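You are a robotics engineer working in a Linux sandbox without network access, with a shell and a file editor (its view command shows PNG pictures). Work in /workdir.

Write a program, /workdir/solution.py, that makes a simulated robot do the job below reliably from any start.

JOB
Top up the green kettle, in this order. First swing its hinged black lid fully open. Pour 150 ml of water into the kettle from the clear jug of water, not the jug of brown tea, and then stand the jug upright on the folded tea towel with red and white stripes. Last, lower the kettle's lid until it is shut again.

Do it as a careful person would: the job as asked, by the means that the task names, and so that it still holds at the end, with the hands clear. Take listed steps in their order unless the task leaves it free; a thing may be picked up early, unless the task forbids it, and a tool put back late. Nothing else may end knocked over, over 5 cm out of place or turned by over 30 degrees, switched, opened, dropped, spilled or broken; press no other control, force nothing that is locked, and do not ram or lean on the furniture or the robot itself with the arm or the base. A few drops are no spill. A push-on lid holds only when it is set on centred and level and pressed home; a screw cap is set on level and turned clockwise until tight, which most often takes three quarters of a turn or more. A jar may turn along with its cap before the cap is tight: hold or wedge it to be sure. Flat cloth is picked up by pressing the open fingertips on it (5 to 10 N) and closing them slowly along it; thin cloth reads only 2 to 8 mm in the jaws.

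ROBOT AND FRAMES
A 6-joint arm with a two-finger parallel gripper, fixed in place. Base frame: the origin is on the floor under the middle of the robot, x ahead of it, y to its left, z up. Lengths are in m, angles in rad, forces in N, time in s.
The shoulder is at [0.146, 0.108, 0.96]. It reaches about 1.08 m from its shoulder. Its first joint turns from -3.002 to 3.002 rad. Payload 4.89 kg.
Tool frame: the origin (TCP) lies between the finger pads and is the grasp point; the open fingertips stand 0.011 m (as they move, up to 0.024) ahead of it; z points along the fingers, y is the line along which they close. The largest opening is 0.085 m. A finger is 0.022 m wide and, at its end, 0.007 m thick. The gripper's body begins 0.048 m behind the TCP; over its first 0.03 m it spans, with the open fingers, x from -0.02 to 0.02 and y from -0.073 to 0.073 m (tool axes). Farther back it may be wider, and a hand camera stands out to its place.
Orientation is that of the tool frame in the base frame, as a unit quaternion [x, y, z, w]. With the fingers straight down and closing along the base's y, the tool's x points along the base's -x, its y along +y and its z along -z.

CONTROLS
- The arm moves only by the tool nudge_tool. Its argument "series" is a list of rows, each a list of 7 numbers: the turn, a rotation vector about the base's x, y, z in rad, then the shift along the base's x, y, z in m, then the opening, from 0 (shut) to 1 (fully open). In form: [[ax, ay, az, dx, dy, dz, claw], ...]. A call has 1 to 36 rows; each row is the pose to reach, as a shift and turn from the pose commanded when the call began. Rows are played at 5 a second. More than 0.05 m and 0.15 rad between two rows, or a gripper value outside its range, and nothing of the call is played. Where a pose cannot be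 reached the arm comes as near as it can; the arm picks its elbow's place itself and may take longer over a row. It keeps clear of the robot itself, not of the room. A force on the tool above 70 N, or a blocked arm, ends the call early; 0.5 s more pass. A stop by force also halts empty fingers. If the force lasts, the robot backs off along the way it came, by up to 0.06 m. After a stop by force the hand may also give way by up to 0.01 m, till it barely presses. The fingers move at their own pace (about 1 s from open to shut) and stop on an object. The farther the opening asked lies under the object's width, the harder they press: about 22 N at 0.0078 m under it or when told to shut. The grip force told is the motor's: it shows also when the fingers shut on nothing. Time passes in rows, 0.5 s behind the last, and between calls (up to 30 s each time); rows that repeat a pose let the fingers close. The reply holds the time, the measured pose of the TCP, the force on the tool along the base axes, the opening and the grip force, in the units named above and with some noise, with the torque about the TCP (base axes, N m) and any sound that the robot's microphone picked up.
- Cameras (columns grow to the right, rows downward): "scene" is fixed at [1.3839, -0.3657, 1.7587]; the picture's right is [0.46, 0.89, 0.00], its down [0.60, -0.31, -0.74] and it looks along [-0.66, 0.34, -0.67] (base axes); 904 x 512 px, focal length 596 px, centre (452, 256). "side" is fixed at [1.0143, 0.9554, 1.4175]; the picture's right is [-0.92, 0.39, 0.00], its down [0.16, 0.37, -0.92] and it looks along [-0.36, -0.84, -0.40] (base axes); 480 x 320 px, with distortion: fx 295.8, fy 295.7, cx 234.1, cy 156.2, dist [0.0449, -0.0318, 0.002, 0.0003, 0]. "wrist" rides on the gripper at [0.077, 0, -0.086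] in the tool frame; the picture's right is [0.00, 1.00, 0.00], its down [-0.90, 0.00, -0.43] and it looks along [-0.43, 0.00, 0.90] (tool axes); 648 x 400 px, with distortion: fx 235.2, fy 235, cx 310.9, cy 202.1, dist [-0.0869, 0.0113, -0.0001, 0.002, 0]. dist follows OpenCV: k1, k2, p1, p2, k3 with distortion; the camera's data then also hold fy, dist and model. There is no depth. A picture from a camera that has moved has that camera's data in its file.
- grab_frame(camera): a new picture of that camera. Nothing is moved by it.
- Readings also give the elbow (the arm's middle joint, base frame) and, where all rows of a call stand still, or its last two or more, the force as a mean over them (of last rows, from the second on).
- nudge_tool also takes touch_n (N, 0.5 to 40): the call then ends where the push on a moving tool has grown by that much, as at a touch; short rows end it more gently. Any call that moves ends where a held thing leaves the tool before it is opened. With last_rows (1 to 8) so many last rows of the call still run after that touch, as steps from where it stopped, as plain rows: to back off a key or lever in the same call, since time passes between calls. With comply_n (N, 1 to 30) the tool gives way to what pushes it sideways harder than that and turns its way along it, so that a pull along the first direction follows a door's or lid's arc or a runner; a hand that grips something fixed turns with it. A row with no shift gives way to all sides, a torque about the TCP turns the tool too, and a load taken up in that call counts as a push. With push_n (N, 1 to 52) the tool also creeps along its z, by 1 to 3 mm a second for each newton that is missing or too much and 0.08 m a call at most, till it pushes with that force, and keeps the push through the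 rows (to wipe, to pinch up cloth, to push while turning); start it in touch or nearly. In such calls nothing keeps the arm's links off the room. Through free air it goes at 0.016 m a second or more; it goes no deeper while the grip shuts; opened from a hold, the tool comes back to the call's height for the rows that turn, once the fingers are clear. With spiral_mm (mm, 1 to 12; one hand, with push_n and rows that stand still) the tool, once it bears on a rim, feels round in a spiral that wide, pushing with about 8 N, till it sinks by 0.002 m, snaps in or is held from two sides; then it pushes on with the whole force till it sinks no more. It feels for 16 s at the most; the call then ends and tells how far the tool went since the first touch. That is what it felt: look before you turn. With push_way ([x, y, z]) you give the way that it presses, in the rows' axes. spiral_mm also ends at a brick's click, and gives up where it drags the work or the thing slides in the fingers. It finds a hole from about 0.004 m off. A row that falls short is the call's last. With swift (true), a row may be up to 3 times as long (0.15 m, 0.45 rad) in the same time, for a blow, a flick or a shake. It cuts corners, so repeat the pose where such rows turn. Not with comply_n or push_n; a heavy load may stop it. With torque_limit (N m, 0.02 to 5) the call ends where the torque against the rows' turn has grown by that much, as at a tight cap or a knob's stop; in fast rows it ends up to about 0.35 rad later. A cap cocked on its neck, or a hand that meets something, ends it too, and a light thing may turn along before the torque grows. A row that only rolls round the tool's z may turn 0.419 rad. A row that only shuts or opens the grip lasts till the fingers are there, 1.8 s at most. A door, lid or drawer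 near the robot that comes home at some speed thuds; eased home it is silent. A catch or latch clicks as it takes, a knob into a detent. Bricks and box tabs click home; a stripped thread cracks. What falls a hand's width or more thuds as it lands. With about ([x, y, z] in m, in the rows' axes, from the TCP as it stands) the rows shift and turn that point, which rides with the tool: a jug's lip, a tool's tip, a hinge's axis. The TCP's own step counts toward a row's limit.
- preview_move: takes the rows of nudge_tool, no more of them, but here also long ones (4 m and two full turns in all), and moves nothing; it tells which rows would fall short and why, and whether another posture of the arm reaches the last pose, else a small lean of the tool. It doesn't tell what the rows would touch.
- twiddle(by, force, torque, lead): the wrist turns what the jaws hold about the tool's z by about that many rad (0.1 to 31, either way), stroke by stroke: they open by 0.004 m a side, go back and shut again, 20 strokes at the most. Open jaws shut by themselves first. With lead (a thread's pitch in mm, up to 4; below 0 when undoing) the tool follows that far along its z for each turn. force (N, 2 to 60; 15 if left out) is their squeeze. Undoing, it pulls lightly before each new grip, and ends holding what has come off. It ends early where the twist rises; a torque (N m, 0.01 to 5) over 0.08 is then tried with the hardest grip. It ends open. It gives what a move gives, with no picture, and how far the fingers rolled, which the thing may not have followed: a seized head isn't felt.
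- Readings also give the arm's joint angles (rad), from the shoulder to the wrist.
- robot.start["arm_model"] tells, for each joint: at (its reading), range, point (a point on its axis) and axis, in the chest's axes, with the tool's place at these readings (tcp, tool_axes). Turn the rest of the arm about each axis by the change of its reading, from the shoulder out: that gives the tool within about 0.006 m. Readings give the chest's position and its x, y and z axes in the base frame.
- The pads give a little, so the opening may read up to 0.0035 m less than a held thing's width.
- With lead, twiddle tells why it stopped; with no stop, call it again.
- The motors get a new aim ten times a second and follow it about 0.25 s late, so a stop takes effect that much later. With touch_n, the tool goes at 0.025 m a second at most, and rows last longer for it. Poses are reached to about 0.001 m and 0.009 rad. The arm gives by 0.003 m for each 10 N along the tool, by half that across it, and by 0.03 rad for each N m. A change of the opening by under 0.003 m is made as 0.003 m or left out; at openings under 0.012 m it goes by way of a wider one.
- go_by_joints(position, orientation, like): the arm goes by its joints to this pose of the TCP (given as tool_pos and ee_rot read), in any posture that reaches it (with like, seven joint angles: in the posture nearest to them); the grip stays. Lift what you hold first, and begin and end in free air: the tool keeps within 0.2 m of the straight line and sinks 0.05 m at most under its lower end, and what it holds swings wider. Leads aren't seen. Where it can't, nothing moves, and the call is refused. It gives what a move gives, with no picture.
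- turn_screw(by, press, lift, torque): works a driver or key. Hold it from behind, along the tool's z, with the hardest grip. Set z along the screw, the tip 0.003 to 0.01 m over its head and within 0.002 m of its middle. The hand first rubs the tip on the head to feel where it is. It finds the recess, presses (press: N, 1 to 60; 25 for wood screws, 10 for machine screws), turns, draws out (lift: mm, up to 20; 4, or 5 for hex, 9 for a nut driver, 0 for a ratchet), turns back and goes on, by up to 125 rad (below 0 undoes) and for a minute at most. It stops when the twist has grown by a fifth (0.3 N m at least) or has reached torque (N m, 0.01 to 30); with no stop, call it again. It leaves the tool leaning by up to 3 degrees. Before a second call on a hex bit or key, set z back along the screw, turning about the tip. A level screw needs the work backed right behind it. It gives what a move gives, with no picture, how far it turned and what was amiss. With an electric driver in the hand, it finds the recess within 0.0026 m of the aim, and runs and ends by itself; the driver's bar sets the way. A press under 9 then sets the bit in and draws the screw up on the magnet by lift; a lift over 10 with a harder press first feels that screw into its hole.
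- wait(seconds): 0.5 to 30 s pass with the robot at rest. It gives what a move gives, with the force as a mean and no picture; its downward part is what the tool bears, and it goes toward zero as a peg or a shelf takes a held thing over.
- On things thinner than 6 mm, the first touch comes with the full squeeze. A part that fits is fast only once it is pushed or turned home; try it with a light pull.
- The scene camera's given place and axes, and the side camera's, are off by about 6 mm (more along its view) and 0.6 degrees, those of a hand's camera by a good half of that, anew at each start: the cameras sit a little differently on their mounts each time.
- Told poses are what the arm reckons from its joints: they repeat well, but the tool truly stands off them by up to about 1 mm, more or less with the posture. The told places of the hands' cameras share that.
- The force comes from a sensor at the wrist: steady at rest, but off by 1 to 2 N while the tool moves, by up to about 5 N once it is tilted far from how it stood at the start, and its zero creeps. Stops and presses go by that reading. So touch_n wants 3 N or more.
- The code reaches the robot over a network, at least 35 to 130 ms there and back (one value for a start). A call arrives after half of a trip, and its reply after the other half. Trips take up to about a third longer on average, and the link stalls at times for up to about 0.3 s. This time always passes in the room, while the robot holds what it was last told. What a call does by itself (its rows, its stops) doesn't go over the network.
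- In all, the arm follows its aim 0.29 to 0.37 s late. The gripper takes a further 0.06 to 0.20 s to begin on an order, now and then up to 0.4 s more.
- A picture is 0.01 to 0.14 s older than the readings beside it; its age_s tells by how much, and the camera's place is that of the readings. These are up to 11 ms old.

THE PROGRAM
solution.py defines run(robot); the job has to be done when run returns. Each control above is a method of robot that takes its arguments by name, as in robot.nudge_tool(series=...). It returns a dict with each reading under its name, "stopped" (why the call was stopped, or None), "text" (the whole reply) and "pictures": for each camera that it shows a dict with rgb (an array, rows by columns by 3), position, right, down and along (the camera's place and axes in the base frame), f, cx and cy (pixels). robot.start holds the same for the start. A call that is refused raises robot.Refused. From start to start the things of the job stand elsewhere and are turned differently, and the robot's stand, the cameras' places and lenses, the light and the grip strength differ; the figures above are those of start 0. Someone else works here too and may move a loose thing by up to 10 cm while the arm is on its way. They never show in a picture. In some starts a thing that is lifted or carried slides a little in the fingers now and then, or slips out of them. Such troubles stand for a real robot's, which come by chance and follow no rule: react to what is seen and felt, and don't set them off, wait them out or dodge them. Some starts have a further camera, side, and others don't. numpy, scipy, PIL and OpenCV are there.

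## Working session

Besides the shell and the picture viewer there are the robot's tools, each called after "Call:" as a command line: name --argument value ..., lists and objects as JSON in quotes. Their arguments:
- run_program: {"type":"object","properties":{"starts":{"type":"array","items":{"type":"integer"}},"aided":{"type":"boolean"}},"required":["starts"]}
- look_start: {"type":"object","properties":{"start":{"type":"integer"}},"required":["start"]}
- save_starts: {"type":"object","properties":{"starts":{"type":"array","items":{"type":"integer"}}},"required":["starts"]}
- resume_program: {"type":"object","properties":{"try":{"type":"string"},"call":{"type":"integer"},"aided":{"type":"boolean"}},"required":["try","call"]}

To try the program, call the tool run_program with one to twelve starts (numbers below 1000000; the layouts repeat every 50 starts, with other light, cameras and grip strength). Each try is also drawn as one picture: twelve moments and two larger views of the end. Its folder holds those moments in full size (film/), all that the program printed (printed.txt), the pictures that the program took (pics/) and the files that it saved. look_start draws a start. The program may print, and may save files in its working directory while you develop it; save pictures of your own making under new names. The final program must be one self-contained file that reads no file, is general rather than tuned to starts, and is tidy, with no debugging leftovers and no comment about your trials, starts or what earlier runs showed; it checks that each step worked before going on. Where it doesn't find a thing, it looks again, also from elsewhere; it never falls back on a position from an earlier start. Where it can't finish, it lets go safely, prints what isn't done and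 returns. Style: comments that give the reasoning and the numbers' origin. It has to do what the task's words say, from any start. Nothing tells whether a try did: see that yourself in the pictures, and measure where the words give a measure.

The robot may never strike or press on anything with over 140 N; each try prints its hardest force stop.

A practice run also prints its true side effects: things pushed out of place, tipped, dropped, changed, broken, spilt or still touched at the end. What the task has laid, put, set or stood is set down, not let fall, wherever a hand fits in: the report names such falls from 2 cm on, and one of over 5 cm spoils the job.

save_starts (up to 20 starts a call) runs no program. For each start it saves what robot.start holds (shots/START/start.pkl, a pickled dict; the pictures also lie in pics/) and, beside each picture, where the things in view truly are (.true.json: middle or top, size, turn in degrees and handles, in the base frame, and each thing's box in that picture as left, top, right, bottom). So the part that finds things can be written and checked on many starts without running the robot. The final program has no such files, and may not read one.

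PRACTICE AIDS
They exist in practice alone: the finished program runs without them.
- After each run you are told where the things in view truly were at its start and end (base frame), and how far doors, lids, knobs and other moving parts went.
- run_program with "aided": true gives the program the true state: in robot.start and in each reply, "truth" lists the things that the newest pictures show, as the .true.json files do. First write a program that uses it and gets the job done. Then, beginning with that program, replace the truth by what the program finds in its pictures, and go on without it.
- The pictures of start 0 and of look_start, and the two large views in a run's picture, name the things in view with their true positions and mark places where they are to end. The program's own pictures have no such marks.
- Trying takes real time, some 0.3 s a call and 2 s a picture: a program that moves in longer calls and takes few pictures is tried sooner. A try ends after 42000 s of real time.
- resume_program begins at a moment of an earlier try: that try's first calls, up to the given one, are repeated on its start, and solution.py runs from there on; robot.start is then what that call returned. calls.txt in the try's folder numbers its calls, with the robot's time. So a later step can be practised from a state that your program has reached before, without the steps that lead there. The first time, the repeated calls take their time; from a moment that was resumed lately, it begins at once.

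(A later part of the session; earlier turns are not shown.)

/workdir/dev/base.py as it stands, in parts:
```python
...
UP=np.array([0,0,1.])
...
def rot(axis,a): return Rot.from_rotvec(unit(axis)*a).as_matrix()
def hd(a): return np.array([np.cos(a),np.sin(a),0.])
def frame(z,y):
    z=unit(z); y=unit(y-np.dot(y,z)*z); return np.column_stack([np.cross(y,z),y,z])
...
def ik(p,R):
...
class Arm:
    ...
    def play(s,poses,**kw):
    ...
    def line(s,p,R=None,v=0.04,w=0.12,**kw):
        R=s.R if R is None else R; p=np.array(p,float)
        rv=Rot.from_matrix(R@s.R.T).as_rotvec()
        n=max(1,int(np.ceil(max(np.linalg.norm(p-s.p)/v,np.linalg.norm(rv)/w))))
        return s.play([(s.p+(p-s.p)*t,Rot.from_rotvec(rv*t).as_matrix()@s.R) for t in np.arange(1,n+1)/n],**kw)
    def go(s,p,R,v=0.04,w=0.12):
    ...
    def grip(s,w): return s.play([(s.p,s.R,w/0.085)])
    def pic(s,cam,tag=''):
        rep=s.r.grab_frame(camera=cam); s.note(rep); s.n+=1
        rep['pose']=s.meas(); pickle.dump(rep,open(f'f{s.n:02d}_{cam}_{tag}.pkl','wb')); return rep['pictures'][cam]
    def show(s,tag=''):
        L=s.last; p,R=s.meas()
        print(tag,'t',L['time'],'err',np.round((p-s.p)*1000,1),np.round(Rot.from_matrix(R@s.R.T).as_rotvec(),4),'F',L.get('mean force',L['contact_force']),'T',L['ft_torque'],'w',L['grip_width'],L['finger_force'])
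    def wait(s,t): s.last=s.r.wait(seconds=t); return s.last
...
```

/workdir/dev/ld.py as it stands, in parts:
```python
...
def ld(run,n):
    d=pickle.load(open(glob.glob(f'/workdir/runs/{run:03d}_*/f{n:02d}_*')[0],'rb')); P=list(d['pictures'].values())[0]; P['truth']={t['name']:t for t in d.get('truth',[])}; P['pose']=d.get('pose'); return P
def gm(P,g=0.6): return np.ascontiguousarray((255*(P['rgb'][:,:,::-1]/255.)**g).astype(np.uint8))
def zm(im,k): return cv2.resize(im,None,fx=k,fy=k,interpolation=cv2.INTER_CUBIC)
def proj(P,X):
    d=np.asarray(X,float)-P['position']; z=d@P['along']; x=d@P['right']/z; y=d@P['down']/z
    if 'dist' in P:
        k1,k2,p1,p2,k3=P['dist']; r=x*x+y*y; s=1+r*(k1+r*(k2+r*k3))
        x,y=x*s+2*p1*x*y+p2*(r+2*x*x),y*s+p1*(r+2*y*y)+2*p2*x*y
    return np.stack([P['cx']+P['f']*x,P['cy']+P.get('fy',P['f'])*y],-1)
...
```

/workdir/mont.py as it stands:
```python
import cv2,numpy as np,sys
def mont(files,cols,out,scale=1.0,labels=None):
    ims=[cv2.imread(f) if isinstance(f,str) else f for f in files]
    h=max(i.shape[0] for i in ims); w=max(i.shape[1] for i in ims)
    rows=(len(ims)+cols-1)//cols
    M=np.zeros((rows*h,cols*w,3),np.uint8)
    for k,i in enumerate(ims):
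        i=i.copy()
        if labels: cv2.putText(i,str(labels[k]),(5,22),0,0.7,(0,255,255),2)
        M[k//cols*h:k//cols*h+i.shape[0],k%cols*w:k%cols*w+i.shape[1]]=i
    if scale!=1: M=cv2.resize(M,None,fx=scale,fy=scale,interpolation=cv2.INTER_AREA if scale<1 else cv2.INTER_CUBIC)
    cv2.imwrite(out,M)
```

Call:
run_program --starts '[6]' --aided true

```text
start 6: the program ran to its end; ended at 73 s after 46 calls; force stops 0; side effects: water jug is still touched; picture: runs/005_start6/film.png
truly, at the start (base frame, m): kettle lid middle [0.739, -0.26, 1.071], turned to -0.0 degrees (shut 0.0, open 95.0); water jug middle [0.726, 0.052, 0.935], turned -97.0 degrees; kettle middle [0.737, -0.287, 0.967], turned -94.0 degrees; folded tea towel middle [0.778, 0.439, 0.878], turned -114.0 degrees
truly, at the end (base frame, m): kettle lid middle [0.734, -0.33, 1.133], turned to 95.0 degrees (shut 0.0, open 95.0); water jug middle [0.725, 0.052, 0.936], turned -97.0 degrees; kettle middle [0.737, -0.287, 0.967], turned -94.0 degrees; folded tea towel middle [0.778, 0.439, 0.878], turned -114.0 degrees; rice bowl middle [0.972, -0.1, 0.897], turned -90.0 degrees; food box lid middle [1.01, 0.04, 0.938], turned -84.0 degrees; food box middle [1.01, 0.04, 0.903], turned -84.0 degrees; kumquat middle [1.14, -0.001, 0.883], turned -40.0 degrees; lotus seeds jar lid middle [1.11, 0.18, 0.963], turned -90.0 degrees; colander middle [1.12, -0.175, 0.918], turned -90.0 degrees; lotus seeds jar middle [1.11, 0.18, 0.918], turned -90.0 degrees; macadamias can middle [0.965, -0.375, 0.927], turned -125.0 degrees
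truly, parts that move: kettle lid turns from 0 (shut) to 95 (open) degrees: -0 at the start, -0 to 95 on the way, 95 at the end; kettle eighty five degree key slides from 0 (shut) to 3 (open) mm: -0 at the start, -0 to -0 on the way, -0 at the end; kettle hundred degree key slides from 0 (shut) to 3 (open) mm: -0 at the start, -0 to -0 on the way, -0 at the end
at t 6.5 err [ 0.3  0.1 -0.3] [-0.0001  0.0025 -0.0016] F [1.2, 0.3, 0.6] T [-0.07, 0.21, 0.03] w 0.0252 0.0
grip t 9.5 err [ 0.3 -0.2 -0.5] [ 0.0001  0.0027 -0.0036] F [1.65, -1.94, 1.05] T [-0.02, 0.13, -0.01] w 0.0075 26.7
30 t 13.6 err [ 0.2  1.1 -0.5] [ 0.0014  0.0011 -0.0047] F [3.32, 0.95, -2.28] T [0.26, 0.26, 0.08] w 0.0075 26.7
29.1 [0.735, -0.323, 1.07] -94.0 0
60 t 17.8 err [0.1 0.7 0.9] [ 0.0034  0.0023 -0.006 ] F [1.73, 1.78, 2.37] T [0.38, 0.29, 0.14] w 0.0075 26.8
58.9 [0.735, -0.323, 1.07] -93.0 0
80 t 21.2 err [0.7 0.6 1.5] [ 0.0029  0.0034 -0.0044] F [4.11, -0.01, 3.85] T [0.38, 0.4, 0.12] w 0.0081 26.8
79.2 [0.735, -0.323, 1.07] -93.0 0
90 t 23.8 err [0.2 0.1 1.6] [ 0.0003  0.0012 -0.0093] F [4.76, -1.18, 3.11] T [0.38, 0.43, 0.13] w 0.0081 26.5
89.2 [0.735, -0.323, 1.07] -93.0 0
95 t 26.0 err [0.2 0.5 1.6] [ 0.0012  0.0038 -0.0038] F [5.04, -1.78, 4.97] T [0.21, 0.43, 0.02] w 0.0081 26.7
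94.1 [0.734, -0.323, 1.07] -93.0 0
97.5 t 28.0 err [-0.3  1.   2.4] [ 0.0028  0.0029 -0.0069] F [3.25, -0.18, 5.14] T [0.32, 0.46, 0.18] w 0.0081 27.1
95.0 [0.734, -0.324, 1.07] -93.0 0
rel t 30.2 err [0.1 1.5 2.4] [ 0.0015  0.0063 -0.0102] F [2.87, -0.78, -1.31] T [0.24, 0.26, 0.28] w 0.02 0.0
TEXT ['out of reach, approached as far as the arm can: row 1 (row 1: joint 3 at its end (1 is at the shoulder); short by 0.008 m and 0.0 rad)'] ['out of reach, approached as far as the arm can', "joints allow a turn about the tool's z of"]
SHORT [-0.881, 0.991, 0.0, 0.072, 0.654, 0.944, -0.88]
95.0 [0.735, -0.323, 1.07] -94.0 0
at t 43.9 err [-0.   0.   0.3] [-0.0003 -0.0056  0.0005] F [-0.28, -0.09, 0.98] T [0.0, -0.03, 0.02] w 0.04 0.0
grip t 47.0 err [-0.   0.   0.2] [-0.0002 -0.0028 -0.0023] F [-0.2, -0.11, 1.28] T [0.13, -0.01, 0.06] w 0.0099 27.1
lift t 50.2 err [-0.2  0.4 -0.4] [-0.0017 -0.0041  0.0005] F [-0.1, 0.8, -1.96] T [-0.1, 0.05, 0.01] w 0.0099 27.1
{'name': 'water jug', 'centre': [0.725, 0.05, 0.944], 'size': [0.146, 0.099, 0.13], 'yaw': -97.0, 'tilt': 9, 'foot_top_z': [0.868, 1.02]}
lift t 70.9 err [-0.2  0.4 -0.3] [-0.0003 -0.0056  0.0005] F [-0.02, 0.9, -1.7] T [-0.04, 0.03, 0.0] w 0.0099 26.4
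{'name': 'water jug', 'centre': [0.725, 0.05, 0.944], 'size': [0.146, 0.099, 0.13], 'yaw': -97.0, 'tilt': 9, 'foot_top_z': [0.868, 1.02]}
```

```bash
cd /workdir; grep -n . runs/005_start6/calls.txt | sed -n 24,32p; cat > dev/e5.py <<'E'
def run(robot):
    A=Arm(robot); T=A.truth; A.pic('scene')
    L=T['kettle lid']; piv=np.array(L['pivot']); K=piv-0.063*hd(np.radians(T['kettle']['yaw']))
    J=np.array(T['water jug']['centre']); jy=np.radians(T['water jug']['yaw']); J=J-0.0235*hd(jy); J[2]=0.87
    RJ=rot(UP,jy-np.radians(70)); g=np.array([0.048,0,0.122]); G=frame([-0.045,0,-1],np.array([-1.,0,0]))
    def tool(o,RJ): return o+RJ@g,RJ@G
    p,R=tool(J,RJ)
    A.go(p+[0,0,0.12],R); A.grip(0.03); A.pic('wrist','pre'); A.line(p,v=0.02); A.pic('wrist','at'); A.wait(1); A.show('at')
    A.grip(0); A.wait(1); A.show('grip'); A.pic('wrist','grip')
    A.line(p+[0,0,0.02],v=0.005); A.wait(1); A.show('lift'); A.pic('wrist','lift'); print(A.truth['water jug'])
    A.wait(20); A.show('lift'); A.pic('wrist','lift'); A.pic('side','lift'); print(A.truth['water jug'])
    if A.truth['water jug']['tilt']>8: 
        A.line(p,v=0.005); return
    A.line(p+[0,0,0.2],v=0.02)
    lipj=np.array([-0.0495,0,0.13]); az=-np.pi/2+0.3
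    def pour(t):
        RJ=rot(UP,az+np.pi)@rot([0,1,0],-np.radians(t))
        lip=K-0.025*hd(az); lip[2]=1.065+np.interp(t,[0,20,45,70],[0.145,0.135,0.06,0.035])
        return tool(lip-RJ@lipj,RJ)
    print([ik(*pour(t)) for t in (0,20,45,65)])
    if not A.go(*pour(0),v=0.02,w=0.08): return
    A.wait(1); A.show('p0'); A.pic('wrist','p0'); print(A.truth['water jug'])
    prev=0
    for t in (40,50,55,58,61,64):
        A.play([pour(x) for x in np.linspace(prev,t,1+max(5,(t-prev)//2))[1:]]); prev=t; A.pic('scene',f'p{t}')
        print(t,[A.wait(0.5)['mean force'][2] for i in range(5)]); A.show(t)
        A.pic('wrist',f'p{t}'); print(A.truth['water jug']['tilt'])
    A.play([pour(x) for x in np.linspace(prev,0,30)[1:]]); A.wait(1); A.show('p0'); A.pic('wrist','p0'); print(A.truth['water jug'])
    W=np.array(T['folded tea towel']['centre']); W[2]=0.887
    p,R=tool(W,rot(UP,np.pi*1.1)); A.go(p+[0,0,0.17],R,v=0.02,w=0.08); A.pic('wrist','towel'); A.line(p+[0,0,0.015],v=0.02); A.wait(1); A.show('over')
    A.line(p-[0,0,0.008],v=0.002,touch_n=3); A.wait(1); A.show('down'); A.grip(0.03); A.wait(1); A.show('open'); A.pic('wrist','set'); A.line(A.p+[0,0,0.12]); A.pic('wrist','end'); A.pic('scene','end')
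E
cat dev/base.py dev/e5.py > solution.py
```

```text
24:24 30.2 s nudge_tool
25:25 31.0 s nudge_tool
26:26 31.1 s grab_frame
27:27 32.4 s nudge_tool
28:28 35.1 s nudge_tool
29:29 35.1 s grab_frame
30:30 35.2 s grab_frame
31:31 38.7 s nudge_tool
32:32 40.0 s nudge_tool
```

Call:
resume_program --try "005_start6" --call 29 --aided true

```text
start 6: the program crashed; ended at 110 s after 53 calls; force stops 0; side effects: water jug tipped; water jug is still touched; picture: runs/006_start6/film.png
truly, at the start (base frame, m): kettle lid middle [0.739, -0.26, 1.071], turned to -0.0 degrees (shut 0.0, open 95.0); water jug middle [0.726, 0.052, 0.935], turned -97.0 degrees; kettle middle [0.737, -0.287, 0.967], turned -94.0 degrees; folded tea towel middle [0.778, 0.439, 0.878], turned -114.0 degrees
truly, at the end (base frame, m): kettle lid middle [0.734, -0.33, 1.133], turned to 95.0 degrees (shut 0.0, open 95.0); water jug middle [0.683, -0.155, 1.113], turned -173.0 degrees; kettle middle [0.737, -0.287, 0.967], turned -94.0 degrees; folded tea towel middle [0.778, 0.439, 0.878], turned -114.0 degrees; rice bowl middle [0.972, -0.1, 0.897], turned -90.0 degrees; macadamias can middle [0.965, -0.375, 0.927], turned -125.0 degrees; food box lid middle [1.01, 0.04, 0.938], turned -84.0 degrees
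truly, parts that move: kettle lid turns from 0 (shut) to 95 (open) degrees: -0 at the start, -0 to 95 on the way, 95 at the end; kettle eighty five degree key slides from 0 (shut) to 3 (open) mm: -0 at the start, -0 to -0 on the way, -0 at the end; kettle hundred degree key slides from 0 (shut) to 3 (open) mm: -0 at the start, -0 to -0 on the way, -0 at the end
[ 0.0026 -0.0007  0.0073] F [-0.26, 0.17, -3.95] T [0.18, 0.03, 0.01] w 0.0065 27.7
{'name': 'water jug', 'centre': [0.696, -0.188, 1.139], 'size': [0.146, 0.099, 0.13], 'yaw': -178.0, 'tilt': 2, 'foot_top_z': [1.072, 1.207]}
40 [-5.46, -5.78, -5.77, -5.76, -5.74]
40 t 89.1 err [ 0.9 -0.4  0.2] [ 0.0022 -0.0024  0.0022] F [0.73, -1.61, -5.74] T [0.22, 0.12, 0.02] w 0.0065 26.9
42
TEXT ['out of reach, approached as far as the arm can: row 4 (row 4: joint 3 at its end (1 is at the shoulder); short by 0.005 m and 0.052 rad)'] ['out of reach, approached as far as the arm can', "joints allow a turn about the tool's z of"]
50 [-5.71, -5.7, -5.7, -5.71, -5.71]
50 t 96.1 err [-2.8  5.8 -0.9] [-0.0925 -0.0353 -0.002 ] F [1.49, -1.11, -5.71] T [0.13, 0.18, 0.12] w 0.0065 26.7
46
TEXT ['out of reach, approached as far as the arm can: row 3 (row 3: joint 3 at its end (1 is at the shoulder); short by 0.004 m and 0.035 rad)'] ['out of reach, approached as far as the arm can', "joints allow a turn about the tool's z of"]
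55 [-5.88, -5.89, -5.88, -5.89, -5.92]
55 t 102.7 err [-5.9 11.5 -3. ] [-0.151  -0.0572 -0.0072] F [1.81, -0.79, -5.92] T [0.14, 0.22, 0.16] w 0.0065 27.1
48
TEXT ['out of reach, approached as far as the arm can: row 4 (row 4: joint 3 at its end (1 is at the shoulder); short by 0.003 m and 0.017 rad)'] ['out of reach, approached as far as the arm can', "joints allow a turn about the tool's z of"]
SHORT [-0.62, 0.963, 0.0, 0.019, 0.332, 1.117, 2.07]
58 [-6.08, -6.05, -6.06, -6.06, -6.03]
58 t 109.8 err [0. 0. 0.] [0. 0. 0.] F [1.61, -2.01, -6.03] T [0.24, 0.2, 0.12] w 0.0065 26.7
49
Traceback (most recent call last):
  File "solution.py", line 98, in run
    A.play([pour(x) for x in np.linspace(prev,t,1+max(5,(t-prev)//2))[1:]]); prev=t; A.pic('scene',f'p{t}')
    ~~~~~~^^^^^^^^^^^^^^^^^^^^^^^^^^^^^^^^^^^^^^^^^^^^^^^^^^^^^^^^^^^^^^^^^
  File "solution.py", line 39, in play
    s.last=s.r.nudge_tool(series=rows,**kw); s.note(s.last); s.claw=rows[-1][6]
           ~~~~~~~~~~~~~~^^^^^^^^^^^^^^^^^^
Refused: row 1 steps farther than a row can; nothing moved
```

```bash
cd /workdir/dev; head -12 ../runs/006*/printed.txt | cut -c1-400; python3 -c "
from ld import *
mont([gm(ld(6,i)) for i in (2,4,6,8,10)]+[gm(ld(6,9))[100:500,256:904]],2,'../v/a.png',1)
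"
```

```text
at t 43.3 err [ 0.1 -0.1 -0.1] [-0.0037  0.0004 -0.    ] F [0.56, 0.64, 0.54] T [-0.04, 0.11, 0.01] w 0.0299 0.1
grip t 46.4 err [-0.1 -0.6  0.7] [-0.0027 -0.008  -0.0044] F [0.47, -1.93, 3.32] T [0.01, -0.28, -0.15] w 0.0065 26.8
lift t 49.6 err [ 0.  -0.1 -0.1] [-0.0013  0.0035  0.0013] F [0.44, 0.53, -3.75] T [-0.13, 0.26, -0.01] w 0.0065 26.6
{'name': 'water jug', 'centre': [0.725, 0.054, 0.954], 'size': [0.146, 0.099, 0.13], 'yaw': -94.0, 'tilt': 2, 'foot_top_z': [0.885, 1.022]}
lift t 70.3 err [ 0.  -0.1 -0.1] [-0.0013  0.0035  0.0013] F [0.42, 0.52, -3.77] T [-0.07, 0.27, -0.01] w 0.0065 27.1
{'name': 'water jug', 'centre': [0.725, 0.054, 0.954], 'size': [0.146, 0.099, 0.13], 'yaw': -94.0, 'tilt': 2, 'foot_top_z': [0.885, 1.022]}
[array([-0.41098404,  0.37915657,  0.97044054,  1.37895476,  1.60486585,
        2.43010843]), array([-0.50570025,  0.57900186,  0.56274249,  0.91912571,  1.36189241,
        2.31245873]), None, None]
p0 t 78.9 err [-0.2  0.3 -0.3] [ 0.0026 -0.0007  0.0073] F [-0.26, 0.17, -3.95] T [0.18, 0.03, 0.01] w 0.0065 27.7
{'name': 'water jug', 'centre': [0.696, -0.188, 1.139], 'size': [0.146, 0.099, 0.13], 'yaw': -178.0, 'tilt': 2, 'foot_top_z': [1.072, 1.207]}
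40 [-5.46, -5.78, -5.77, -5.76, -5.74]
```

View /workdir/v/a.png

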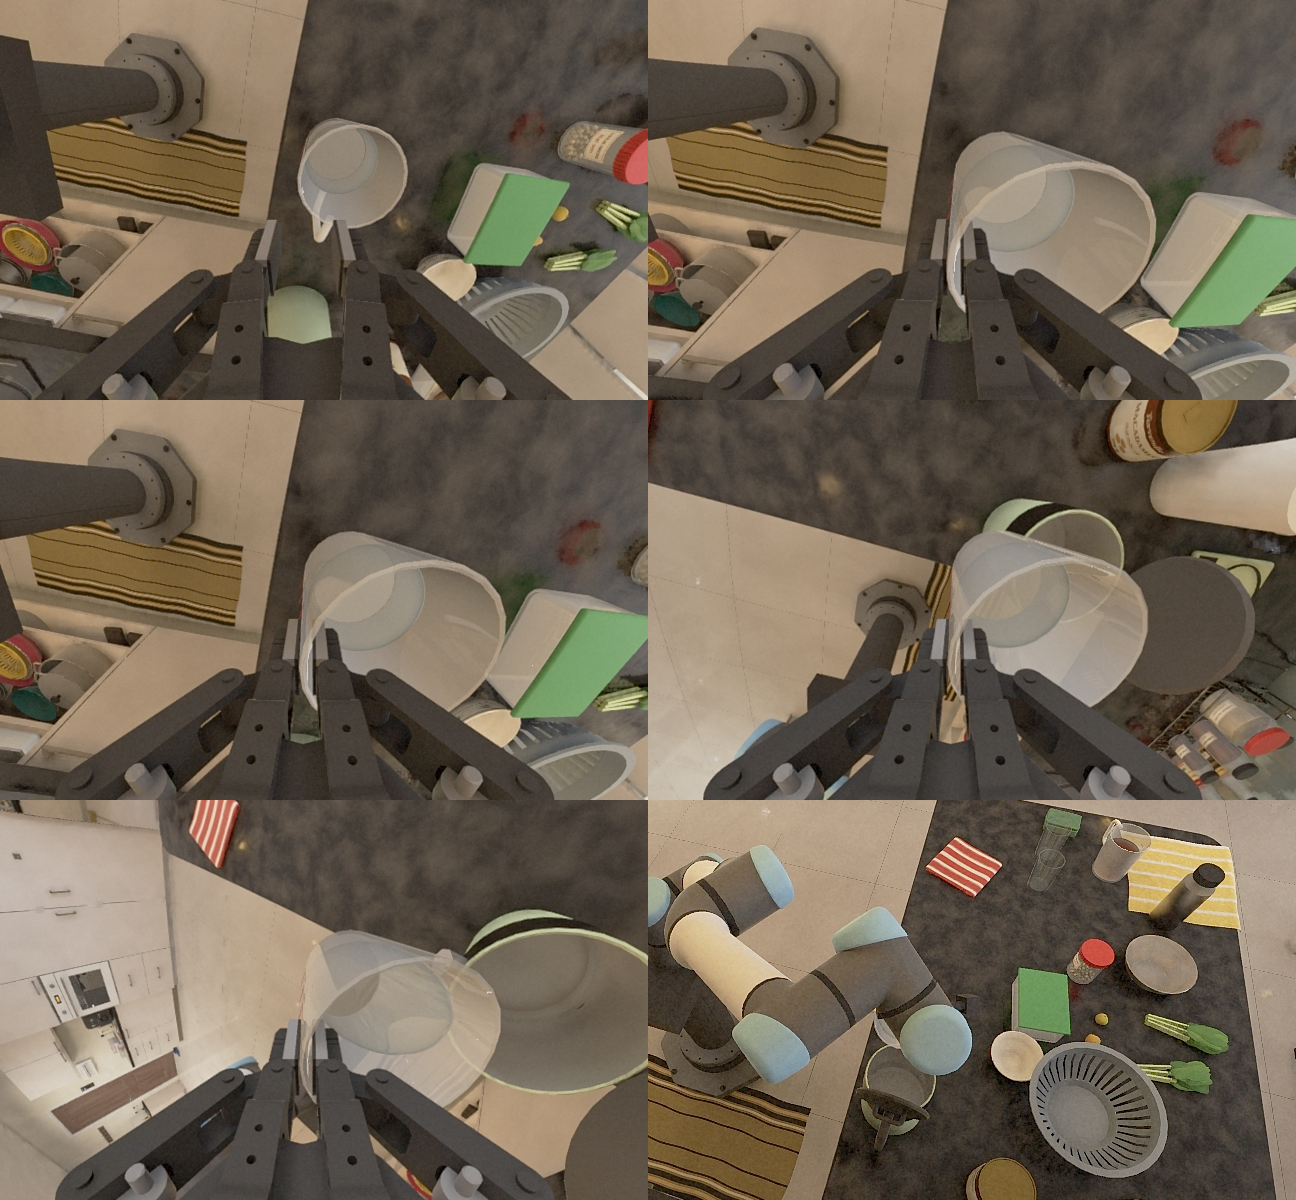

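```bash
cd /workdir; sed -i 's/az=-np.pi\/2+0.3/az=-np.pi\/2-0.75/; s/np.array(\[-1.,0,0\])/np.array([1.,0,0])/; s/print(\[ik(\*pour(t)) for t in (0,20,45,65)\])/print([ik(*pour(t)).round(2) for t in (0,20,45,65)])/; s/for t in (40,50,55,58,61,64)/for t in (40,52,55,58,61,64,67,70)/; s/rot(UP,np.pi\*1.1)/rot(UP,np.pi*0.9)/' dev/e5.py; cat dev/base.py dev/e5.py > solution.py; cd dev; python3 -c "
from base import *
K=np.array([0.739,-0.26,1.07]);g=np.array([0.048,0,0.122]); G=frame([-0.045,0,-1],np.array([1.,0,0]))
def tool(o,RJ): return o+RJ@g,RJ@G
lipj=np.array([-0.0495,0,0.13]); az=-np.pi/2-0.75
def pour(t):
        RJ=rot(UP,az+np.pi)@rot([0,1,0],-np.radians(t))
        lip=K-0.025*hd(az); lip[2]=1.065+np.interp(t,[0,20,45,70],[0.145,0.135,0.06,0.035])
        return tool(lip-RJ@lipj,RJ)
for t in (0,20,45,60,70): print(ik(*pour(t)))
print(ik(*tool(np.array([0.729,0.075,0.87]),rot(UP,np.radians(-167)))))
print(ik(*tool(np.array([0.778,0.439,1.057]),rot(UP,np.pi*0.9))))
print(ik(*tool(np.array([0.778,0.439,1.0]),rot(UP,np.pi*1.1))))
"
```

```text
None
[-0.48800148  0.72126306  0.40249334  1.20486365  1.27739209  0.27398966]
[-0.64046032  0.49534922  1.01656548  1.61148985  0.8358315   0.1479001 ]
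[-0.72728951  0.45328089  1.18106998  1.66987628  0.5689719   0.04216164]
[-0.77825518  0.44425118  1.26776735  1.64417483  0.39499441 -0.07348399]
[-0.11911553  0.3154301   1.6056107   1.96334857  1.55554962 -1.91648208]
None
[ 0.39455733  0.7556805   0.58356958  1.38407468  1.5744067  -1.49047919]
```

```bash
cd /workdir; python3 - <<'E'
s=open('dev/e5.py').read()
s=s.replace("lip=K-0.025*hd(az); lip[2]=1.065+np.interp(t,[0,20,45,70],[0.145,0.135,0.06,0.035])","lip=K-0.025*hd(az)+np.interp(t,[0,20,40],[0.14,0.07,0])*hd(2.4); lip[2]=1.065+np.interp(t,[0,20,45,70],[0.145,0.14,0.065,0.035])")
s=s.replace("rot(UP,np.pi*0.9)); A.go(p+[0,0,0.17]","rot(UP,np.pi*1.1)); A.go(p+[-0.05,-0.03,0.13]").replace("p+[0,0,0.2],v","p+[-0.02,0,0.2],v")
open('dev/e5.py','w').write(s)
E
cat dev/base.py dev/e5.py > solution.py
```

```text
(no output)
```

Call:
resume_program --try "005_start6" --call 29 --aided true

```text
start 6: the program ran to its end; ended at 170 s after 99 calls; force stops 0; side effects: spilled 43 ml or g; something was spilt; picture: runs/007_start6/film.png
truly, at the start (base frame, m): kettle lid middle [0.739, -0.26, 1.071], turned to -0.0 degrees (shut 0.0, open 95.0); water jug middle [0.726, 0.052, 0.935], turned -97.0 degrees; kettle middle [0.737, -0.287, 0.967], turned -94.0 degrees; folded tea towel middle [0.778, 0.439, 0.878], turned -114.0 degrees
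truly, at the end (base frame, m): kettle lid middle [0.734, -0.33, 1.133], turned to 95.0 degrees (shut 0.0, open 95.0); water jug middle [0.778, 0.418, 0.952], turned -80.0 degrees; kettle middle [0.737, -0.287, 0.967], turned -94.0 degrees; folded tea towel middle [0.779, 0.44, 0.878], turned -114.0 degrees; tumbler middle [0.985, 0.43, 0.925], turned -90.0 degrees; tumbler middle [0.995, 0.55, 0.925], turned -90.0 degrees
truly, parts that move: kettle lid turns from 0 (shut) to 95 (open) degrees: -0 at the start, -0 to 95 on the way, 95 at the end
3], 'yaw': -94.0, 'tilt': 2, 'foot_top_z': [0.885, 1.021]}
[array([-0.3 ,  0.43,  0.88,  1.29,  1.61,  0.45]), array([-0.46,  0.48,  0.79,  1.36,  1.28,  0.3 ]), array([-0.64,  0.5 ,  1.  ,  1.6 ,  0.84,  0.15]), array([-0.75,  0.45,  1.22,  1.67,  0.48, -0.01])]
p0 t 82.5 err [ 0.3  0.5 -0.4] [0.0024 0.0009 0.009 ] F [0.05, 0.44, -3.62] T [0.07, -0.11, 0.02] w 0.0065 26.8
{'name': 'water jug', 'centre': [0.678, -0.091, 1.143], 'size': [0.146, 0.099, 0.13], 'yaw': 121.0, 'tilt': 2, 'foot_top_z': [1.075, 1.212]}
40 [-4.75, -4.72, -4.72, -4.7, -4.69]
40 t 92.6 err [ 0.2 -0.2 -0.2] [-0.0015  0.0017  0.0071] F [2.16, -1.37, -4.69] T [0.14, 0.3, 0.25] w 0.0065 26.4
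42
52 [-5.66, -5.63, -5.64, -5.62, -5.61]
52 t 99.9 err [ 0.4 -0.6 -0.5] [ 0.0018 -0.0011  0.0014] F [1.34, -1.48, -5.61] T [0.13, 0.16, 0.25] w 0.0065 27.0
54
55 [-6.15, -6.12, -6.11, -6.17, -6.12]
55 t 106.9 err [ 0.1  0.  -0.5] [-0.0031 -0.0027  0.0015] F [2.16, -1.59, -6.12] T [0.18, 0.18, 0.32] w 0.0065 26.8
57
58 [-6.2, -6.13, -6.06, -6.08, -6.03]
58 t 114.0 err [0.3 0.7 0.2] [-0.0012  0.0008  0.0006] F [1.95, -3.05, -6.03] T [0.31, 0.16, 0.48] w 0.0065 26.8
59
61 [-4.56, -4.5, -4.45, -4.42, -4.41]
61 t 121.1 err [-0.2 -0.4  0.2] [-0.0024 -0.0032  0.0021] F [1.93, -3.08, -4.41] T [0.17, 0.25, 0.46] w 0.0065 26.7
63
64 [-4.66, -4.63, -4.59, -4.53, -4.54]
64 t 128.1 err [ 0.2 -0.3  0.3] [-0.0044  0.002  -0.0003] F [1.52, -2.32, -4.54] T [0.17, 0.16, 0.4] w 0.0065 26.7
65
67 [-5.12, -4.83, -4.79, -4.79, -4.75]
67 t 135.2 err [-0.4 -0.4  0.3] [-0.0002 -0.0012 -0.0011] F [1.97, -3.04, -4.75] T [0.26, 0.09, 0.52] w 0.0065 27.1
68
70 [-5.02, -4.97, -4.93, -4.91, -4.85]
70 t 142.2 err [-0.2 -0.3  0.4] [ 0.0002 -0.0022  0.0005] F [2.41, -3.22, -4.85] T [0.29, 0.07, 0.59] w 0.0065 26.8
71
p0 t 150.3 err [-0.1 -0.5  0.3] [ 0.006  -0.0007  0.0001] F [1.24, -0.57, -1.08] T [0.16, 0.11, 0.01] w 0.006 26.7
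{'name': 'water jug', 'centre': [0.676, -0.093, 1.143], 'size': [0.146, 0.099, 0.13], 'yaw': 124.0, 'tilt': 2, 'foot_top_z': [1.074, 1.212]}
over t 161.4 err [ 0.2 -0.8  0.1] [ 0.0016 -0.0006 -0.0003] F [0.67, 0.4, -1.42] T [-0.11, 0.19, 0.0] w 0.0052 25.2
STOP stopped in row 8: the force on the tool changed by as much as was asked; the commanded pose now lies on the row's line, as far along as the tool got
down t 165.1 err [-0.1  0.   0.2] [0. 0. 0.] F [1.08, -0.1, -1.39] T [-0.01, 0.26, 0.01] w 0.0052 25.4
open t 167.9 err [-0.1  0.   0.2] [0. 0. 0.] F [1.05, -0.05, 0.79] T [0.0, 0.19, 0.02] w 0.0299 0.0
```

```bash
cd /workdir/dev; ls ../runs/007*/ | grep pkl | tr '\n' ' '; python3 -c "
from ld import *
mont([zm(gm(ld(7,i))[60:380,0:400],1.5) for i in (8,12,14,16,18,20,22,24,25)],3,'../v/a.png',1)
"
```

```text
f01_scene_.pkl f02_wrist_pre.pkl f03_wrist_at.pkl f04_wrist_grip.pkl f05_wrist_lift.pkl f06_wrist_lift.pkl f07_side_lift.pkl f08_wrist_p0.pkl f09_scene_p40.pkl f10_wrist_p40.pkl f11_scene_p52.pkl f12_wrist_p52.pkl f13_scene_p55.pkl f14_wrist_p55.pkl f15_scene_p58.pkl f16_wrist_p58.pkl f17_scene_p61.pkl f18_wrist_p61.pkl f19_scene_p64.pkl f20_wrist_p64.pkl f21_scene_p67.pkl f22_wrist_p67.pkl f23_scene_p70.pkl f24_wrist_p70.pkl f25_wrist_p0.pkl f26_wrist_towel.pkl f27_wrist_set.pkl f28_wrist_end.pkl f29_scene_end.pkl 
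```

View /workdir/v/a.png

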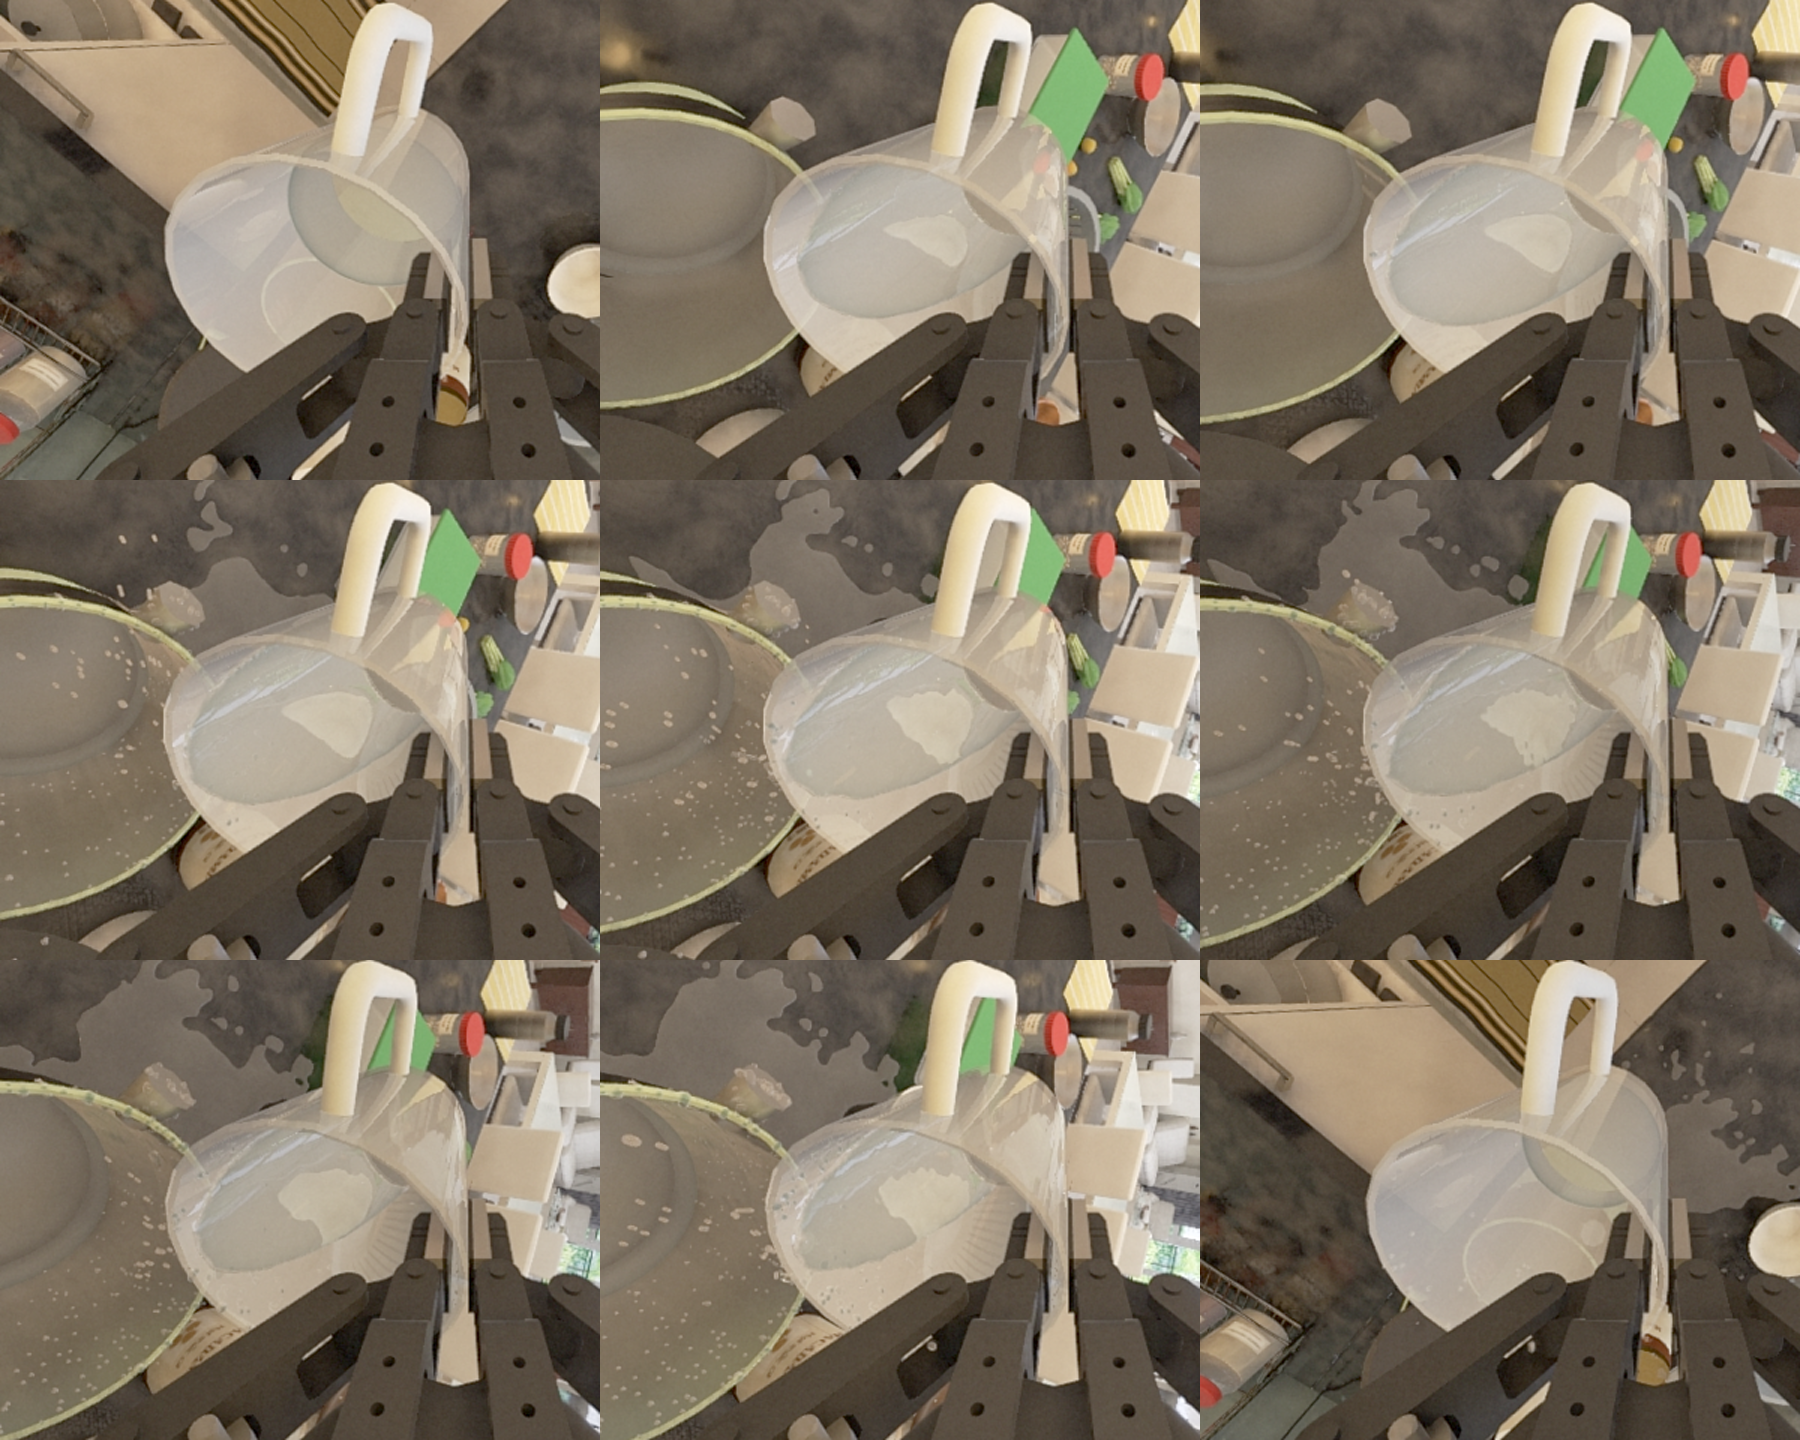

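```bash
cd /workdir/dev; ls ../runs/007*/film; grep -i -E "sound|TEXT" ../runs/007*/printed.txt | cut -c1-300; python3 -c "
from ld import *
mont([zm(gm(ld(7,i))[270:440,440:620],3) for i in (15,17,21)],3,'../v/a.png',1)
"
```

```text
00_35s.png
01_40s.png
02_81s.png
03_87s.png
04_95s.png
05_109s.png
06_116s.png
07_123s.png
08_130s.png
09_137s.png
10_166s.png
11_170s.png
```

View /workdir/v/a.png

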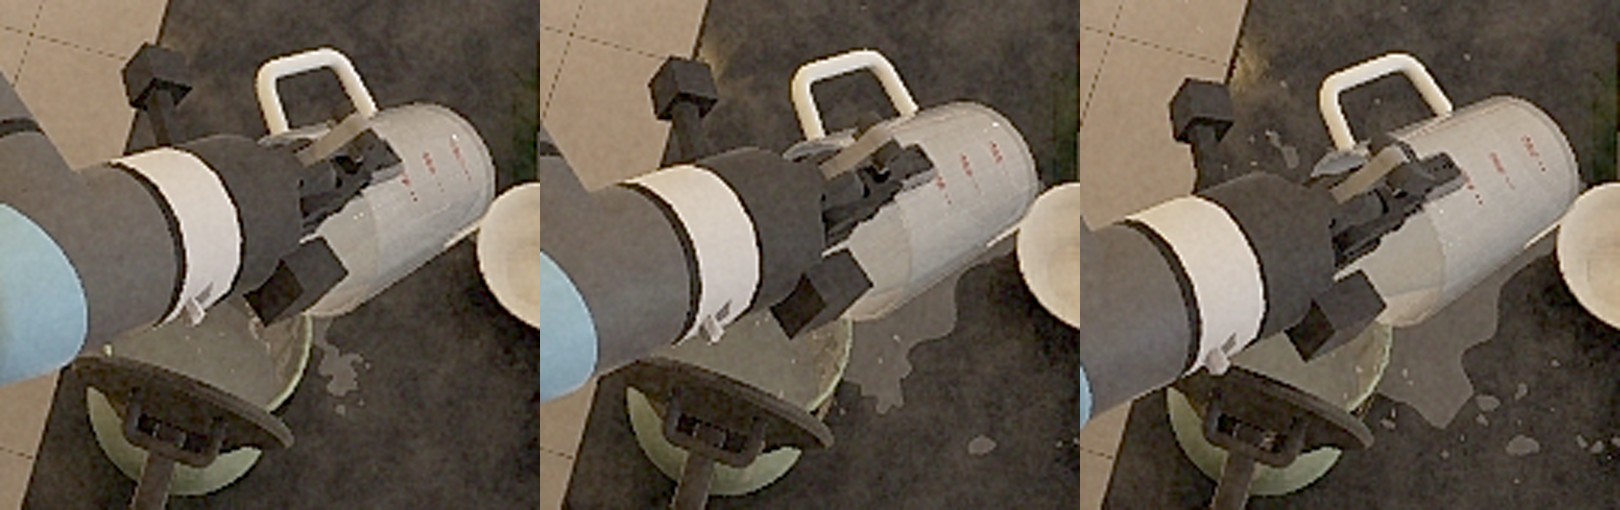

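```bash
cd /workdir; sed -n '1,3p;44,60p' runs/007*/calls.txt | tr '\n' ';'; cat > dev/e6.py <<'E'
def run(robot):
    A=Arm(robot); A.claw=0; T=A.truth
    K=np.array([0.739,-0.26,1.07])
    g=np.array([0.048,0,0.122]); G=frame([-0.012,0,-1],np.array([1.,0,0]))
    def tool(o,RJ): return o+RJ@g,RJ@G
    lipj=np.array([-0.0495,0,0.13]); az=-np.pi/2-0.75
    def pour(t):
        RJ=rot(UP,az+np.pi)@rot([0,1,0],-np.radians(t))
        lip=K+OFF*hd(az)+np.interp(t,[0,20,40],[0.17,0.09,0])*hd(2.3); lip[2]=1.065+np.interp(t,[0,20,40,50,55,60,70,80],[0.145,0.14,0.11,0.075,0.062,0.052,0.036,0.02])
        return tool(lip-RJ@lipj,RJ)
    A.line(*pour(0),v=0.01); A.pic('wrist','p0')
    prev=0
    for t,n in STEPS:
        A.play([pour(x) for x in np.linspace(prev,t,1+n)[1:]]); prev=t
        if t>54:
            A.pic('wrist',f'p{t}'); A.pic('side',f'p{t}'); A.pic('scene',f'p{t}')
            print(t,A.truth['water jug']['tilt'],[A.wait(0.5)['mean force'][2] for i in range(NW)])
    A.wait(2); A.show('p0'); A.pic('wrist','p0'); print(A.truth['water jug'])
OFF=0.012; STEPS=[(40,20),(53,8),(60,5),(63,5),(66,5),(50,4),(0,25)]; NW=8
E
cat dev/base.py dev/e6.py > solution.py
```

```text
1 3.1 s nudge_tool;2 4.8 s nudge_tool;3 6.5 s nudge_tool;44 70.9 s grab_frame;45 71.0 s grab_frame;46 73.7 s nudge_tool;47 81.0 s nudge_tool;48 82.5 s wait;49 82.6 s grab_frame;50 87.3 s nudge_tool;51 87.3 s grab_frame;52 88.4 s wait;53 89.4 s wait;54 90.5 s wait;55 91.5 s wait;56 92.6 s wait;57 92.6 s grab_frame;58 94.6 s nudge_tool;59 94.6 s grab_frame;60 95.7 s wait;
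```

Call:
resume_program --try "007_start6" --call 48 --aided true

```text
start 6: the program ran to its end; ended at 132 s after 44 calls; force stops 0; side effects: spilled 8 ml or g; water jug is still touched; something was spilt; picture: runs/008_start6/film.png
truly, at the start (base frame, m): kettle lid middle [0.739, -0.26, 1.071], turned to -0.0 degrees (shut 0.0, open 95.0); water jug middle [0.726, 0.052, 0.935], turned -97.0 degrees; kettle middle [0.737, -0.287, 0.967], turned -94.0 degrees; folded tea towel middle [0.778, 0.439, 0.878], turned -114.0 degrees
truly, at the end (base frame, m): kettle lid middle [0.734, -0.33, 1.133], turned to 95.0 degrees (shut 0.0, open 95.0); water jug middle [0.642, -0.085, 1.135], turned 122.0 degrees; kettle middle [0.737, -0.287, 0.967], turned -94.0 degrees; folded tea towel middle [0.778, 0.439, 0.878], turned -114.0 degrees; rice bowl middle [0.972, -0.1, 0.897], turned -90.0 degrees; food box lid middle [1.01, 0.04, 0.938], turned -84.0 degrees
truly, parts that move: kettle lid turns from 0 (shut) to 95 (open) degrees: -0 at the start, -0 to 95 on the way, 95 at the end
60 63 [-4.59, -4.44, -4.37, -4.34, -4.3, -4.28, -4.25, -4.27]
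63 66 [-4.82, -4.92, -4.89, -4.84, -4.82, -4.78, -4.75, -4.72]
66 69 [-4.19, -4.16, -4.12, -4.1, -4.07, -4.06, -4.06, -4.03]
p0 t 131.7 err [-0.5  0.7  0.7] [-0.0009 -0.0001 -0.0017] F [-0.06, -0.72, -2.62] T [0.21, -0.08, 0.02] w 0.0065 26.6
{'name': 'water jug', 'centre': [0.642, -0.085, 1.135], 'size': [0.146, 0.099, 0.13], 'yaw': 122.0, 'tilt': 4, 'foot_top_z': [1.066, 1.204]}
```

```bash
cd /workdir/dev; python3 -c "
from ld import *
P=ld(8,3); c=proj(P,[0.76,-0.23,1.09]).astype(int); print(P['position'],c)
mont([zm(gm(ld(8,i))[110:360,0:300],2) for i in (2,5,8)]+[zm(gm(ld(8,i))[c[1]-50:c[1]+50,c[0]-60:c[0]+60],5) for i in (3,6,9)],3,'../v/a.png',1)
"
```

```text
[0.9878 0.8988 1.5212] [163 114]
```

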